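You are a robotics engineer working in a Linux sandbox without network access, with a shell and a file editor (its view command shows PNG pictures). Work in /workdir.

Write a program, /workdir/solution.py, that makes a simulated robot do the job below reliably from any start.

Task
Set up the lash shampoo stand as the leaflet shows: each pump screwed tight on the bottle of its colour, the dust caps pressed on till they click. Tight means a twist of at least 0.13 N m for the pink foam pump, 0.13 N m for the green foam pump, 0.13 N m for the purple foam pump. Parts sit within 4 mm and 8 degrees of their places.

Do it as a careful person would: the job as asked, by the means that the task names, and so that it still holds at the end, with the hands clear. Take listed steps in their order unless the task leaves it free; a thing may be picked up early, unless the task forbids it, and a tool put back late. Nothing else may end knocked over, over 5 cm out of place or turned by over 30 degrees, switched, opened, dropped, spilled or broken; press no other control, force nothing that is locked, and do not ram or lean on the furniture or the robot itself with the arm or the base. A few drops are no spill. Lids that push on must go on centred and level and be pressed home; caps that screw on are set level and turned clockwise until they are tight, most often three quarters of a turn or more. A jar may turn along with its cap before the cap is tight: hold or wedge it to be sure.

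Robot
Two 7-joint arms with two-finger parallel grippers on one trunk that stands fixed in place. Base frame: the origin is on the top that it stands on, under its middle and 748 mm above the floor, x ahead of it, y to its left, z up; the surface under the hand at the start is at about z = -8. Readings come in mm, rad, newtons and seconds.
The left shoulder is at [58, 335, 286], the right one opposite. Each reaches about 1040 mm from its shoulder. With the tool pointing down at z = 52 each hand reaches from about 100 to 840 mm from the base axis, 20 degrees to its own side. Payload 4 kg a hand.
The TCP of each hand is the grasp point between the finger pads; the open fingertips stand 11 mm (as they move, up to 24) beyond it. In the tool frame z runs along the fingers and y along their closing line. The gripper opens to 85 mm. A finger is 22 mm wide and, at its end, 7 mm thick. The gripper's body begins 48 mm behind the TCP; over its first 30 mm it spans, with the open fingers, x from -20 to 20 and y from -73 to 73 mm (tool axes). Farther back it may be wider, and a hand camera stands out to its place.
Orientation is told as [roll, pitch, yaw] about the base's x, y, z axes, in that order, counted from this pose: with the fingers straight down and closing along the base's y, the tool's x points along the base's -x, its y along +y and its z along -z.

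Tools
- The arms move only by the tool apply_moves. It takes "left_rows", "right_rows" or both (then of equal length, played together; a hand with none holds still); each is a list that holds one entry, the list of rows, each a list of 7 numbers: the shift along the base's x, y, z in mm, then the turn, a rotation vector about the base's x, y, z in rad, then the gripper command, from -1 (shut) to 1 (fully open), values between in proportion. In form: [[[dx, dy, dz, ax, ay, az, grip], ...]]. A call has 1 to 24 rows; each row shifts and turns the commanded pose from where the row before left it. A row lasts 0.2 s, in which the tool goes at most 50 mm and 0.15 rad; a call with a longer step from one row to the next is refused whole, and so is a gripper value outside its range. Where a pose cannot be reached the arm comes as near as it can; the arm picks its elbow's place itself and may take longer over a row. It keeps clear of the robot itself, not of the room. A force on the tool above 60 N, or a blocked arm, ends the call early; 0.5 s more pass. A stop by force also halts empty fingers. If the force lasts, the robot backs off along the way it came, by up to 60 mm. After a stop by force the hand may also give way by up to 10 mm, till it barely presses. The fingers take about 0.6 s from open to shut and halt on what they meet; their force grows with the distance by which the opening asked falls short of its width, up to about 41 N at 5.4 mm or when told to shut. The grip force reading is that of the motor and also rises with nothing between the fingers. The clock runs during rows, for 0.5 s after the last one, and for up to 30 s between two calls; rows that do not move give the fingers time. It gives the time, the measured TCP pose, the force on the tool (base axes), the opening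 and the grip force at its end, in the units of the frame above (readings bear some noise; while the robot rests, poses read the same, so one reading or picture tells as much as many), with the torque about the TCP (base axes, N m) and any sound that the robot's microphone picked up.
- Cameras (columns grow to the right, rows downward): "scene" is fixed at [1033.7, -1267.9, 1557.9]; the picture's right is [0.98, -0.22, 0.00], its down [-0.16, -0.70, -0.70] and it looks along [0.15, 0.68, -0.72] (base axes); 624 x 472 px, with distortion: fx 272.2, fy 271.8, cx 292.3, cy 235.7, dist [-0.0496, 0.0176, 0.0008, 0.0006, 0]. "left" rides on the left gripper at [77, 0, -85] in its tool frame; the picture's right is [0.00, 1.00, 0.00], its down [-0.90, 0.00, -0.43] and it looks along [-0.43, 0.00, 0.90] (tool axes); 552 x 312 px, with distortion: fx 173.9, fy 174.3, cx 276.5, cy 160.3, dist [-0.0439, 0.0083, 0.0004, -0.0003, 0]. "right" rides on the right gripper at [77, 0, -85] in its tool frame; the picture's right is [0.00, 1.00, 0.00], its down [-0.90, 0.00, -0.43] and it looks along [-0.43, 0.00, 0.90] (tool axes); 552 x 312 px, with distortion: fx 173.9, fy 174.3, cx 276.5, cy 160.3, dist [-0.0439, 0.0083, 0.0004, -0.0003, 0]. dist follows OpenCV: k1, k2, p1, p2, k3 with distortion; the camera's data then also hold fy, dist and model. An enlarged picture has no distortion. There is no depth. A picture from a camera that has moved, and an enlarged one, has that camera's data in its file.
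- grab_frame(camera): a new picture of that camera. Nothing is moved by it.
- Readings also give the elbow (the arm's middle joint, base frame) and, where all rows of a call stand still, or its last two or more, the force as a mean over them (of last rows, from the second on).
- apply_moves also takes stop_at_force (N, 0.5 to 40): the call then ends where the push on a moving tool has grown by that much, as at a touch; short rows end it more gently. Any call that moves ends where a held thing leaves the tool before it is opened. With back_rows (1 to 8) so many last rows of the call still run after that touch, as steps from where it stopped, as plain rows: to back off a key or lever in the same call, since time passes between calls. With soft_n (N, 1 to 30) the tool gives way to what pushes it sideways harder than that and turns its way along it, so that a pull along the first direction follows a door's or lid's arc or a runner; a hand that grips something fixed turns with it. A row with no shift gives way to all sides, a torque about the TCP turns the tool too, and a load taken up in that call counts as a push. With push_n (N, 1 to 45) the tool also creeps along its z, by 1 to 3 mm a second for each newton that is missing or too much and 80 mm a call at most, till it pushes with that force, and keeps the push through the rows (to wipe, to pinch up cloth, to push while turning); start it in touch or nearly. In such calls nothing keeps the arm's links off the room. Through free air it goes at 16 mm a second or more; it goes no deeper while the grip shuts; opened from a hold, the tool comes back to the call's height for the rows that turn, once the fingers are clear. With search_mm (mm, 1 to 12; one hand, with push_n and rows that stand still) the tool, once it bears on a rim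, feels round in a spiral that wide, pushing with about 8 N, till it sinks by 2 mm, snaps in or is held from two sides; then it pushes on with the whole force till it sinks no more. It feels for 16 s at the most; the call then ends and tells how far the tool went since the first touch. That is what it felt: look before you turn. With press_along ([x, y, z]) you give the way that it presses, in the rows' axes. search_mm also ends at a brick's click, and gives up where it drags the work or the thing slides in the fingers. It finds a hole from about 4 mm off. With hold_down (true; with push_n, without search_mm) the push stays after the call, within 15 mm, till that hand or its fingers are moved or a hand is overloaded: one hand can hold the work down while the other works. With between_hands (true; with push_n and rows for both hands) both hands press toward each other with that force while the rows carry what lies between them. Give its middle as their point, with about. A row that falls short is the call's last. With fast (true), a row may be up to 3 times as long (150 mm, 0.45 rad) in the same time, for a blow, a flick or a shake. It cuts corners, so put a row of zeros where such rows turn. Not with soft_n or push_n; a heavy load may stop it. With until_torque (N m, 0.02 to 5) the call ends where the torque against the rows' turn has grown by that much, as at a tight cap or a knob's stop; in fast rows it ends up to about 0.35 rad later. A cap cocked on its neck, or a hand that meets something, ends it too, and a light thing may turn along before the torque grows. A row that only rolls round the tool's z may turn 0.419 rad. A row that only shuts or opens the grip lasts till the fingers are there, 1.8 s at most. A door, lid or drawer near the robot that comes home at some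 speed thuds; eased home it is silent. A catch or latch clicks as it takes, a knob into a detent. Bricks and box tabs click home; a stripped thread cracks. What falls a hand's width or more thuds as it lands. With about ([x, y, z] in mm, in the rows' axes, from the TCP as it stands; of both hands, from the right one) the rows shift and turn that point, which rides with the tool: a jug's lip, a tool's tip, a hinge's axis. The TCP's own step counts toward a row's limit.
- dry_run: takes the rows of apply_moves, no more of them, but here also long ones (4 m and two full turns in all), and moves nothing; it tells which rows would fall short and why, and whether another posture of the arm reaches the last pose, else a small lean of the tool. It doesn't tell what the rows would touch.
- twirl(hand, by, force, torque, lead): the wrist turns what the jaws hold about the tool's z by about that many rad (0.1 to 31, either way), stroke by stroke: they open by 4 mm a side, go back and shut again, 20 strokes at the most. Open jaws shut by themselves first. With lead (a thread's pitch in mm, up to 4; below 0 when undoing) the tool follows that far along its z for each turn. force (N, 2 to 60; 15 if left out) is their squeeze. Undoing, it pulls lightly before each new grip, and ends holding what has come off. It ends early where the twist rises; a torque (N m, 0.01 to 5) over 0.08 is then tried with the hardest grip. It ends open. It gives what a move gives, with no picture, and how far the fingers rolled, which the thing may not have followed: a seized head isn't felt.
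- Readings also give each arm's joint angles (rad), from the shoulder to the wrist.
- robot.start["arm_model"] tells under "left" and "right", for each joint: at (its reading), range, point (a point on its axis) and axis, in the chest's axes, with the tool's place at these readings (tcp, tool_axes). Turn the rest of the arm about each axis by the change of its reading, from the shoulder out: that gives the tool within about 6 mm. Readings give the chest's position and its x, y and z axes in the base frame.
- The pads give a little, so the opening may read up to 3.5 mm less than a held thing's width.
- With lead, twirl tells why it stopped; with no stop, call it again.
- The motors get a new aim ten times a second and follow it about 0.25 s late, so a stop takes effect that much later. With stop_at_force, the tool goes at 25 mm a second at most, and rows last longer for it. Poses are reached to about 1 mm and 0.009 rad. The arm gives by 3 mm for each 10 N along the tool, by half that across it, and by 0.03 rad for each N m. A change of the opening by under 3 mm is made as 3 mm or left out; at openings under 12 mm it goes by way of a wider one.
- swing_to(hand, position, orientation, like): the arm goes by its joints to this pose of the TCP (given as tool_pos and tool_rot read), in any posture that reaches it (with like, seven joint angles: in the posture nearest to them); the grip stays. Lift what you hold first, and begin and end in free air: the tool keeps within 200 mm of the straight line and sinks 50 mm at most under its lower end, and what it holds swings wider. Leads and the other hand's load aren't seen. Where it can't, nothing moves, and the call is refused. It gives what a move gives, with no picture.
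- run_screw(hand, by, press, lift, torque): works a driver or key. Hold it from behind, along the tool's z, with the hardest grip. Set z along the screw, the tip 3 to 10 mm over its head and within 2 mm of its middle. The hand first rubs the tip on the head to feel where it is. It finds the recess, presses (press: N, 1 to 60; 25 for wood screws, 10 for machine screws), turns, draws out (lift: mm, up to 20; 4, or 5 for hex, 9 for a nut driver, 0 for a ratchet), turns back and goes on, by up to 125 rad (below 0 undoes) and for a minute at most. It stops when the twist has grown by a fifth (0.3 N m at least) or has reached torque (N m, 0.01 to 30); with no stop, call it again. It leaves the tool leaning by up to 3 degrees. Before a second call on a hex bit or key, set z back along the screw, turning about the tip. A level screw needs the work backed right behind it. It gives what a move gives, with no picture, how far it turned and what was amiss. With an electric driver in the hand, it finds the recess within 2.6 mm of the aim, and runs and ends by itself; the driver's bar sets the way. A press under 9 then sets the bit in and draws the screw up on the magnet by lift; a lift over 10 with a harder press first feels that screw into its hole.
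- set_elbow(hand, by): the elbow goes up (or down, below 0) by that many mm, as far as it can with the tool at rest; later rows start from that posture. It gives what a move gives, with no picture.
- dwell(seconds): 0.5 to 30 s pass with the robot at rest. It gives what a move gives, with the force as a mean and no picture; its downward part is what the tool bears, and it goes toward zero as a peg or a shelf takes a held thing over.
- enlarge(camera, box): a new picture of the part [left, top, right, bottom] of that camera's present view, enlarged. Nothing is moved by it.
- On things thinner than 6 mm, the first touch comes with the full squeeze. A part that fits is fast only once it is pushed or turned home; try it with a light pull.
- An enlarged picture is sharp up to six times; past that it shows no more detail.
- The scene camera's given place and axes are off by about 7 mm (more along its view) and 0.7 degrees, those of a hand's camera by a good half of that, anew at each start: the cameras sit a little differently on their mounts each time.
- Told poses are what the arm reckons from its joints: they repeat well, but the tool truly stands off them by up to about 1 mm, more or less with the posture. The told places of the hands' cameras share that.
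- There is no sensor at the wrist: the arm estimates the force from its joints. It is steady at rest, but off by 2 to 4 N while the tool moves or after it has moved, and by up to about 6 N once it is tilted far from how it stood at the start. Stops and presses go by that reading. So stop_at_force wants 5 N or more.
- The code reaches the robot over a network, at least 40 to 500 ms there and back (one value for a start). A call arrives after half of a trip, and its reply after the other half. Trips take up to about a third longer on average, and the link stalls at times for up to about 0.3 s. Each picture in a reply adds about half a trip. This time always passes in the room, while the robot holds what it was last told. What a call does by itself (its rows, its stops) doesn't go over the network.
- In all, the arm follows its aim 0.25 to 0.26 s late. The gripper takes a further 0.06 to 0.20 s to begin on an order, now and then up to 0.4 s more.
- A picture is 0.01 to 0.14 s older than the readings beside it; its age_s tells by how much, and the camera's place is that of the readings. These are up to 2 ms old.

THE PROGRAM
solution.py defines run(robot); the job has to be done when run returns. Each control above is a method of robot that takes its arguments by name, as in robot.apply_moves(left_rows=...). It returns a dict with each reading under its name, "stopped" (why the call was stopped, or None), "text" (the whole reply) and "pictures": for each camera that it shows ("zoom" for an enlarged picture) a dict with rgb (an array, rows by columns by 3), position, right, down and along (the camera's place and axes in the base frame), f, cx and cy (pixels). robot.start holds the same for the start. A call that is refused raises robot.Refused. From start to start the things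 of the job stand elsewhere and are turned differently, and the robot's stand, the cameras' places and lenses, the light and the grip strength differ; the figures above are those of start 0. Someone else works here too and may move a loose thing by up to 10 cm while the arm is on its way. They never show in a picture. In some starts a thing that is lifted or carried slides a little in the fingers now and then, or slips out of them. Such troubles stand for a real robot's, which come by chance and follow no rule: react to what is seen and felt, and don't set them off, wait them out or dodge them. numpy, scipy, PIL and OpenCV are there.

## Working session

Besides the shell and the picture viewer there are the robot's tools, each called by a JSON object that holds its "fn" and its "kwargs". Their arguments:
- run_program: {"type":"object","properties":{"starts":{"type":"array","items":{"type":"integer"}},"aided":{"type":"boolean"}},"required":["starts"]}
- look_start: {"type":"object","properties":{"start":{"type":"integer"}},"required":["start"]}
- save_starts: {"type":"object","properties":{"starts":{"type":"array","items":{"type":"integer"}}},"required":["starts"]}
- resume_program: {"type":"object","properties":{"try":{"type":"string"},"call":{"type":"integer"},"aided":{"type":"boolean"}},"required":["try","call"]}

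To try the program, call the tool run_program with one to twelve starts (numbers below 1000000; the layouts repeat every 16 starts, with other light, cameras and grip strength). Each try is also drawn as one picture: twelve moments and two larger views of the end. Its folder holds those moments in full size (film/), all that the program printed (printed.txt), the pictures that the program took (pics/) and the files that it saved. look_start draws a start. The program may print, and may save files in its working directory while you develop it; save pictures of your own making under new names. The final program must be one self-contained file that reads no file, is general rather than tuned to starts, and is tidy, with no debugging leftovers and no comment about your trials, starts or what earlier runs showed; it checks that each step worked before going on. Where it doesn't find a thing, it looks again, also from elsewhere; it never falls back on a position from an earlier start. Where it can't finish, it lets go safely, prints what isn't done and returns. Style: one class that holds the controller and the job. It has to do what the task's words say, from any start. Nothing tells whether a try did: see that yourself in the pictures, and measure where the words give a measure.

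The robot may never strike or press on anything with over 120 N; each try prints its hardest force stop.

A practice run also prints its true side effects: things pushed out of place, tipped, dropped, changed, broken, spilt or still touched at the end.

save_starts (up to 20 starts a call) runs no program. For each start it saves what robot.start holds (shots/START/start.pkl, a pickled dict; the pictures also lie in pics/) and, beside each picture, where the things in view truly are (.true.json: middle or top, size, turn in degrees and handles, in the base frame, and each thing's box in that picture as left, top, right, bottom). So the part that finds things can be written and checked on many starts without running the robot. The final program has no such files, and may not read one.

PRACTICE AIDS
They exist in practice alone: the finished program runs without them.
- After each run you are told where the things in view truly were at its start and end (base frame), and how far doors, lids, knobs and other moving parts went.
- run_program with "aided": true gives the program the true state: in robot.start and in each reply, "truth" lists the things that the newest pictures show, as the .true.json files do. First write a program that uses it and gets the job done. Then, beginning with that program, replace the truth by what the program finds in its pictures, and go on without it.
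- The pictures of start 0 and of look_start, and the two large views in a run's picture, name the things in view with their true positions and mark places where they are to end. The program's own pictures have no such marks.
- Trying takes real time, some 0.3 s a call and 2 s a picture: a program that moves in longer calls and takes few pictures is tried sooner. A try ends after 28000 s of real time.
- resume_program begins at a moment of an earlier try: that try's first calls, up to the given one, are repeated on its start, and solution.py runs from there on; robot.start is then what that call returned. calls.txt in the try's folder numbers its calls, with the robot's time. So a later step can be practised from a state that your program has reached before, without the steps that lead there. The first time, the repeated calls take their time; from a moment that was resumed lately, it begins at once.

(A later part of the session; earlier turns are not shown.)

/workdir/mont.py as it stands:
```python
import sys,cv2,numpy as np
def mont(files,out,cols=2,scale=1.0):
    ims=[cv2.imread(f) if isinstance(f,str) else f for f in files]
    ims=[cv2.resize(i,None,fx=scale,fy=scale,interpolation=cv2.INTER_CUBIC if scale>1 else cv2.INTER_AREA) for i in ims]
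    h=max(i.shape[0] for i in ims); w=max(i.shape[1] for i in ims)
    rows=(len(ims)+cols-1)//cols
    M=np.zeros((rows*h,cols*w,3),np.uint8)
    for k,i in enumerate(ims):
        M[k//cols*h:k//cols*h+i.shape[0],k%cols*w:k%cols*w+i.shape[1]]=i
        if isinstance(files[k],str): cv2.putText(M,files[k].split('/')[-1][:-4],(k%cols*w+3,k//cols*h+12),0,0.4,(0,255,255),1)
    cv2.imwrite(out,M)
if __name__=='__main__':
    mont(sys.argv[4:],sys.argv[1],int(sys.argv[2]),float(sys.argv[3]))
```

```bash
cd /workdir; python3 -c "
import json,pickle,glob
for s in (0,16,1,17,28,44,30,46):
    T={}
    for c in ['scene','left','right']:
        for t in json.load(open(f'shots/{s}/pics/000_{c}.true.json'))['things']:
            T[(t['name'],tuple(t['centre']))]=t
    st=pickle.load(open(f'shots/{s}/start.pkl','rb'))
    print('==',s,st['left_tool_pos'],st['right_tool_pos'],[ (c,st['pictures'][c]['f'],st['pictures'][c]['rgb'].shape) for c in ('scene','left')],st['pictures']['scene']['position'])
    print('; '.join(f\"{t['name'][:14]} {[int(x) for x in t['centre']]} {t.get('yaw')} {t.get('tilt')}\" for k,t in sorted(T.items()) if 'pump' in k[0] or 'stand' in k[0] or 'tray' in k[0]))
for s in (1,2,3,4,5,6,7,8,9,10,11,13,15):
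    st=pickle.load(open(f'shots/{s}/start.pkl','rb')); c=st['pictures']; print(s,c['scene']['position'],c['scene']['f'],c['left']['f'],c['right']['f'],c['left']['position']-st['left_tool_pos'],c['left']['along'])
"
python3 mont.py tmp/m.png 4 0.75 $(for s in 1 2 3 4 5 6 7 8 9 10 11 13; do ls runs/007_start$s/pics/*zoom.png | head -1; done)
python3 mont.py tmp/m2.png 4 0.75 $(for s in 1 2 3 4 5 6 7 8 9 10 11 13; do ls runs/007_start$s/pics/*zoom.png | tail -1; done)
```

```text
== 0 [514.2, 267.1, 280.7] [432.1, -157.3, 301.6] [('scene', 272.2, (472, 624, 3)), ('left', 173.9, (312, 552, 3))] [ 1033.7 -1267.9  1557.9]
bottle tray [324, -255, 7] 49.0 0; foamer stand [460, -53, 8] -64.0 0; green foam pum [546, 381, 10] -48.0 90; lash shampoo s [253, 150, 124] 43.0 0; pink foam pump [783, 386, 10] -159.0 90; pump tray [673, 182, 33] 48.0 0; purple foam pu [641, 204, 16] -23.0 90
== 16 [472.1, 268.7, 342.8] [496.6, -221.4, 286.4] [('scene', 262.6, (472, 624, 3)), ('left', 173.9, (312, 552, 3))] [ 1534.5 -1531.8  1471.2]
bottle tray [324, -255, 7] 49.0 0; foamer stand [460, -53, 8] -64.0 0; green foam pum [490, 385, 17] -33.0 106; lash shampoo s [253, 150, 124] 43.0 0; pink foam pump [809, 383, 17] -172.0 106; pump tray [673, 182, 33] 48.0 0; purple foam pu [641, 204, 16] -23.0 90
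== 1 [413.8, 200.1, 320.5] [424.8, -177.1, 264.8] [('scene', 298.4, (472, 624, 3)), ('left', 173.9, (312, 552, 3))] [  914.4 -1461.1  1524.2]
bottle tray [291, -206, 10] 41.0 0; foamer stand [489, -35, 11] 59.0 0; green foam pum [696, 244, 27] 176.0 106; lash shampoo s [233, 162, 128] 41.0 0; pink foam pump [780, 293, 13] 123.0 90; pump tray [695, 199, 36] 43.0 0; purple foam pu [608, 113, 26] 0.0 106
== 17 [496.6, 221.3, 308.6] [437.3, -142.2, 337.1] [('scene', 323.2, (472, 624, 3)), ('left', 173.9, (312, 552, 3))] [  305.5 -1390.2   713.4]
bottle tray [291, -206, 10] 41.0 0; foamer stand [489, -35, 11] 59.0 0; green foam pum [646, 258, 19] -47.0 90; lash shampoo s [233, 162, 128] 41.0 0; pink foam pump [767, 318, 20] 115.0 106; pump tray [695, 199, 36] 43.0 0; purple foam pu [602, 109, 19] -55.0 90
== 28 [443.4, 123.1, 322.1] [493.0, -228.2, 279.3] [('scene', 285.6, (472, 624, 3)), ('left', 173.9, (312, 552, 3))] [  906.  -1654.3  1347. ]
bottle tray [290, -258, 10] 45.0 0; foamer stand [518, -36, 11] 103.0 0; green foam pum [968, 279, 13] 4.0 90; lash shampoo s [299, 147, 127] 40.0 0; pink foam pump [687, 276, 19] -133.0 90; pump tray [745, 137, 36] 38.0 0; purple foam pu [742, 319, 13] 170.0 90
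== 44 [430.9, 160.8, 341.5] [485.8, -242.6, 296.2] [('scene', 286.1, (472, 624, 3)), ('left', 173.9, (312, 552, 3))] [  862.2 -1502.   1487.9]
bottle tray [290, -258, 10] 45.0 0; foamer stand [518, -36, 11] 103.0 0; green foam pum [945, 318, 20] 105.0 106; lash shampoo s [299, 147, 127] 40.0 0; pink foam pump [687, 276, 19] -133.0 90; purple foam pu [742, 319, 13] 170.0 90
== 30 [432.5, 155.0, 337.3] [484.2, -246.8, 280.9] [('scene', 269.1, (472, 624, 3)), ('left', 173.9, (312, 552, 3))] [ 1376.7 -1883.6   843.7]
bottle tray [300, -276, 7] 54.0 0; foamer stand [477, -63, 8] -48.0 0; green foam pum [670, 354, 17] -5.0 90; lash shampoo s [286, 128, 125] 51.0 0; pink foam pump [610, 263, 16] -123.0 90; pump tray [698, 210, 33] 50.0 0; purple foam pu [803, 440, 18] -105.0 106
== 46 [493.4, 227.5, 260.0] [492.7, -228.9, 304.1] [('scene', 271.7, (472, 624, 3)), ('left', 173.9, (312, 552, 3))] [ 1044.9 -1482.8  1393.7]
bottle tray [300, -276, 7] 54.0 0; foamer stand [477, -63, 8] -48.0 0; green foam pum [667, 356, 17] -2.0 90; lash shampoo s [286, 128, 125] 51.0 0; pink foam pump [610, 263, 16] -123.0 90; pump tray [698, 210, 33] 50.0 0; purple foam pu [789, 462, 18] 169.0 106
1 [  914.4 -1461.1  1524.2] 298.4 173.9 173.9 [-77.2   0.1  84.5] [ 4.298e-01  4.000e-04 -9.029e-01]
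2 [  639.1 -1809.   1511.5] 395.3 173.9 173.9 [-77.2   0.3  84.5] [ 4.307e-01 -4.000e-04 -9.025e-01]
3 [  970.3 -1766.2  1535.1] 379.2 173.9 173.9 [-77.8   0.5  84.2] [ 4.333e-01  2.000e-04 -9.013e-01]
4 [1835.4 -692.7 1486.6] 268.7 173.9 173.9 [-77.    0.3  84.6] [ 0.4304 -0.0016 -0.9027]
5 [1071.2 -966.2  662.3] 357.9 173.9 173.9 [-77.5   0.2  84.5] [ 4.294e-01 -4.000e-04 -9.032e-01]
6 [  23.3 -979.2  565.4] 410.6 173.9 173.9 [-77.2  -0.1  84.6] [ 4.312e-01 -3.000e-04 -9.022e-01]
7 [1623.6 -772.1 1415.7] 305.6 173.9 173.9 [-77.2   0.   84.3] [ 4.301e-01  1.000e-04 -9.027e-01]
8 [ 1066.6 -1721.   1116.9] 283.4 173.9 173.9 [-77.    0.3  84.6] [ 4.305e-01 -7.000e-04 -9.026e-01]
9 [  956.2 -1607.9   855.5] 287.2 173.9 173.9 [-77.1  -0.1  84.6] [ 4.309e-01 -3.000e-04 -9.024e-01]
10 [ 1489.3 -1754.4  1307. ] 280.5 173.9 173.9 [-76.9  -0.2  84.6] [ 4.281e-01 -4.000e-04 -9.037e-01]
11 [ 1727.7 -1582.4  1457.9] 289.2 173.9 173.9 [-77.3   0.3  84.6] [ 0.4313 -0.0013 -0.9022]
13 [  700.4 -1753.4  1225.8] 392.5 173.9 173.9 [-77.2  -0.1  84.2] [ 0.4319 -0.0015 -0.9019]
15 [  980.2 -1074.9   617.7] 511.8 173.9 173.9 [-77.    0.   84.8] [ 4.294e-01  4.000e-04 -9.031e-01]
```

View /workdir/tmp/m.png

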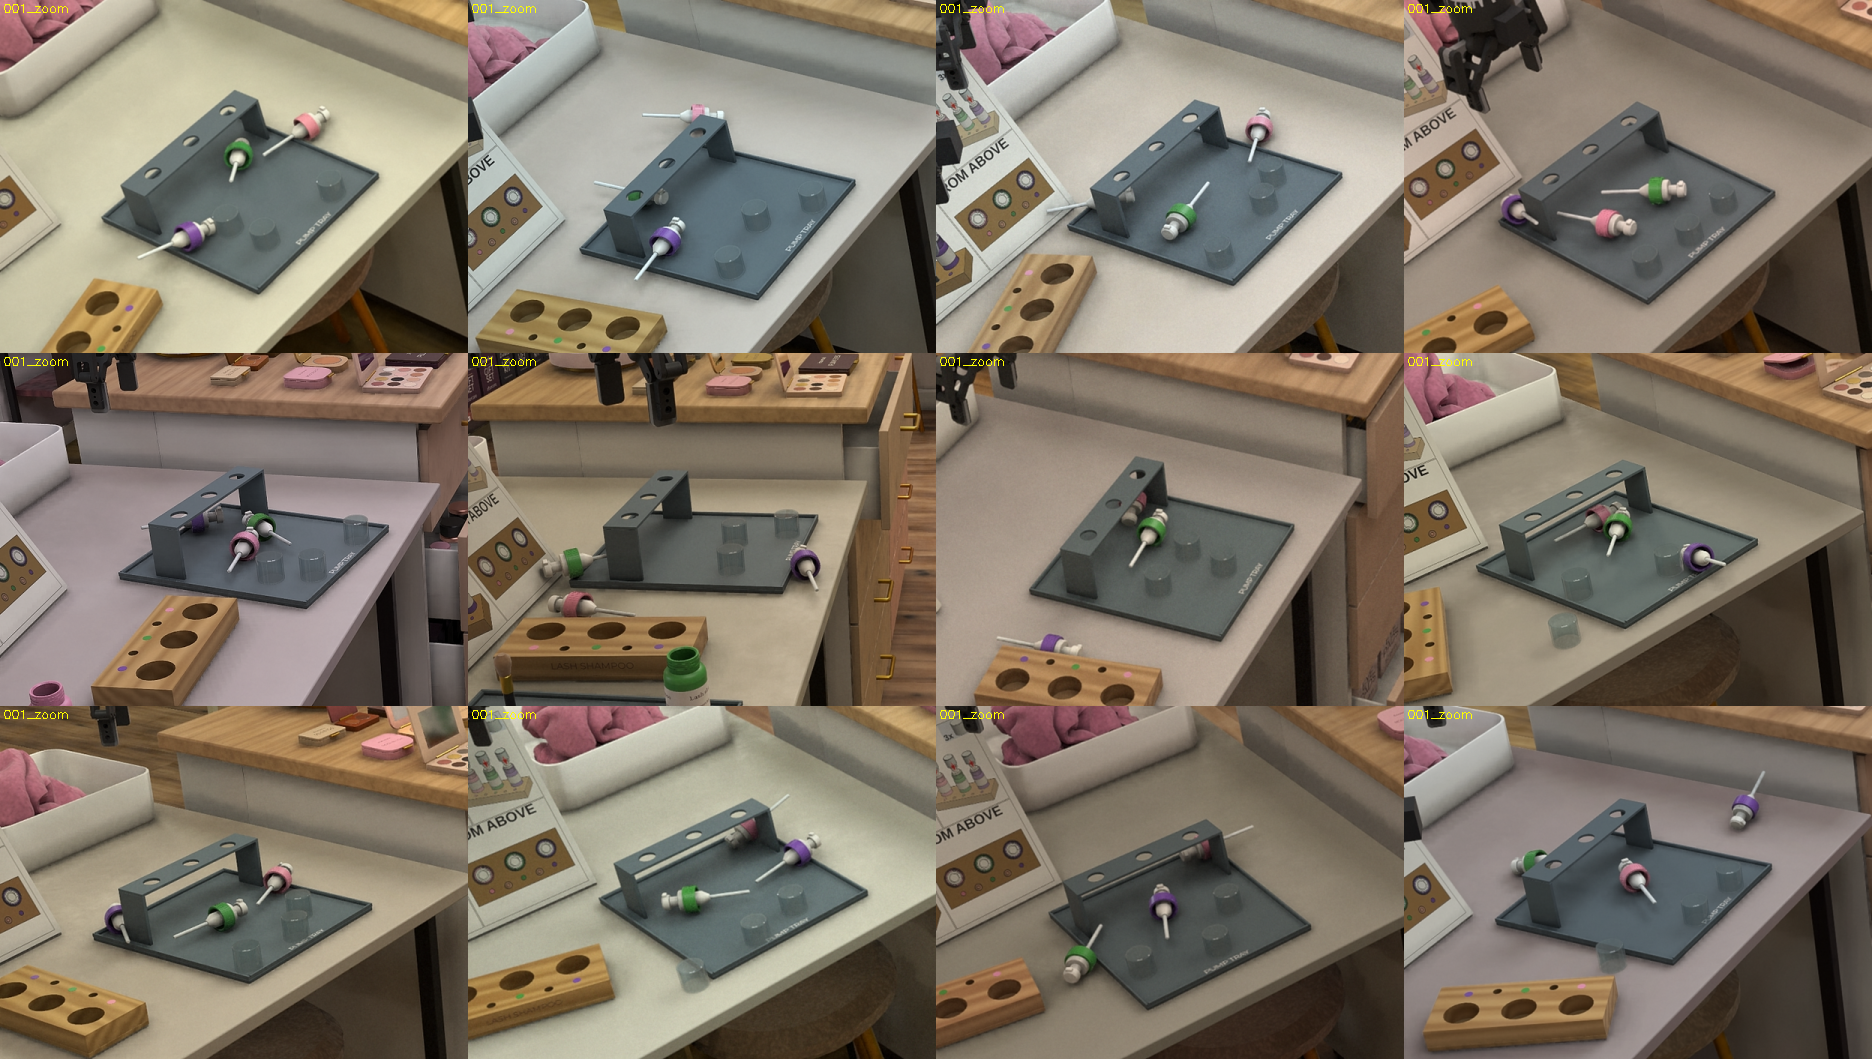

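View /workdir/tmp/m2.png

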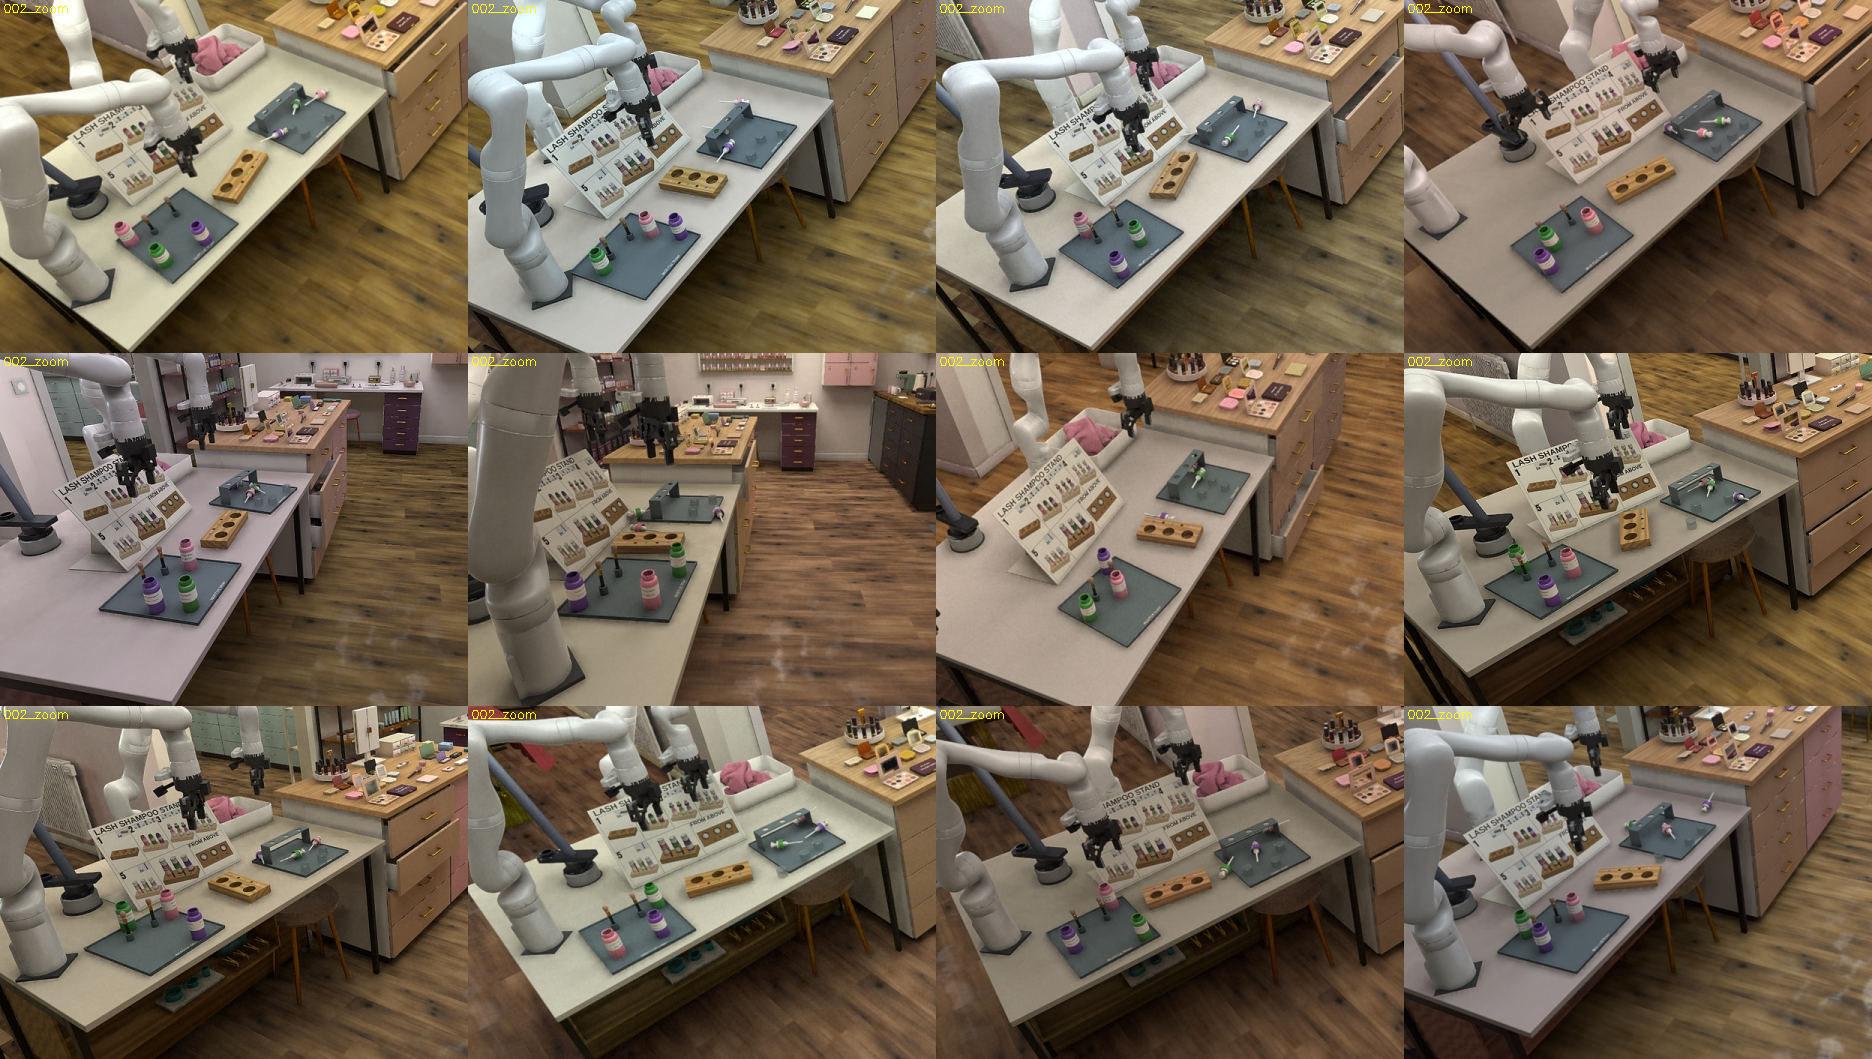

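```bash
cd /workdir; cat > tmp/meas.py <<'E'
import json,cv2,numpy as np,sys
def cam(f):
    c=json.load(open(f+'.json')); c={k:np.array(v) if isinstance(v,list) else v for k,v in c.items()}; c['im']=cv2.imread(f+'.png'); return c
def proj(c,P):
    d=P-c['position']; z=d@c['along']; return np.stack([c['cx']+c['f']*(d@c['right'])/z,c['cy']+c['f']*(d@c['down'])/z],-1)
def plane(c,o,ex,ey,xr,yr,s,grid=10):
    X,Y=np.meshgrid(np.arange(xr[0],xr[1],1/s),np.arange(yr[1],yr[0],-1/s))
    u=proj(c,np.array(o)+X[...,None]*np.array(ex)+Y[...,None]*np.array(ey)).astype(np.float32)
    im=cv2.remap(c['im'],u[...,0],u[...,1],cv2.INTER_CUBIC)
    im=np.clip(im*1.4,0,255).astype(np.uint8)
    for x in range(int(np.ceil(xr[0]/grid)*grid),int(xr[1]),grid):
        for y in range(int(np.ceil(yr[0]/grid)*grid),int(yr[1]),grid):
            cv2.circle(im,(int((x-xr[0])*s),int((yr[1]-y)*s)),1,(0,255,255) if x%(5*grid)==0 or y%(5*grid)==0 else (255,255,0),-1)
    return im
if __name__=='__main__':
    sys.path.insert(0,'.'); from mont import mont
    c=cam('runs/005_start0/pics/010_zoom'); y=np.radians(48); ex=[np.cos(y),np.sin(y),0]; ey=[-np.sin(y),np.cos(y),0]
    a=plane(c,[673,182,74],ex,ey,(-150,150),(-150,150),2); b=plane(c,[673,182,4],ex,ey,(-150,150),(-150,150),2)
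    c=cam('runs/005_start0/pics/018_zoom'); e=c['right']
    d=plane(c,[418,-305,-2],e,[0,0,1],(-40,40),(-15,115),4.6,5)
    c=cam('runs/005_start0/pics/019_zoom'); v=np.array([252,-246,0])-c['position']; e=np.cross(v,[0,0,1]); e/=np.linalg.norm(e)
    f=plane(c,[252,-246,-2],e,[0,0,1],(-30,30),(-15,115),4.6,5)
    mont([a,b,np.hstack([d,f])],'tmp/m.png',3)
E
python3 tmp/meas.py
```

```text
(no output)
```

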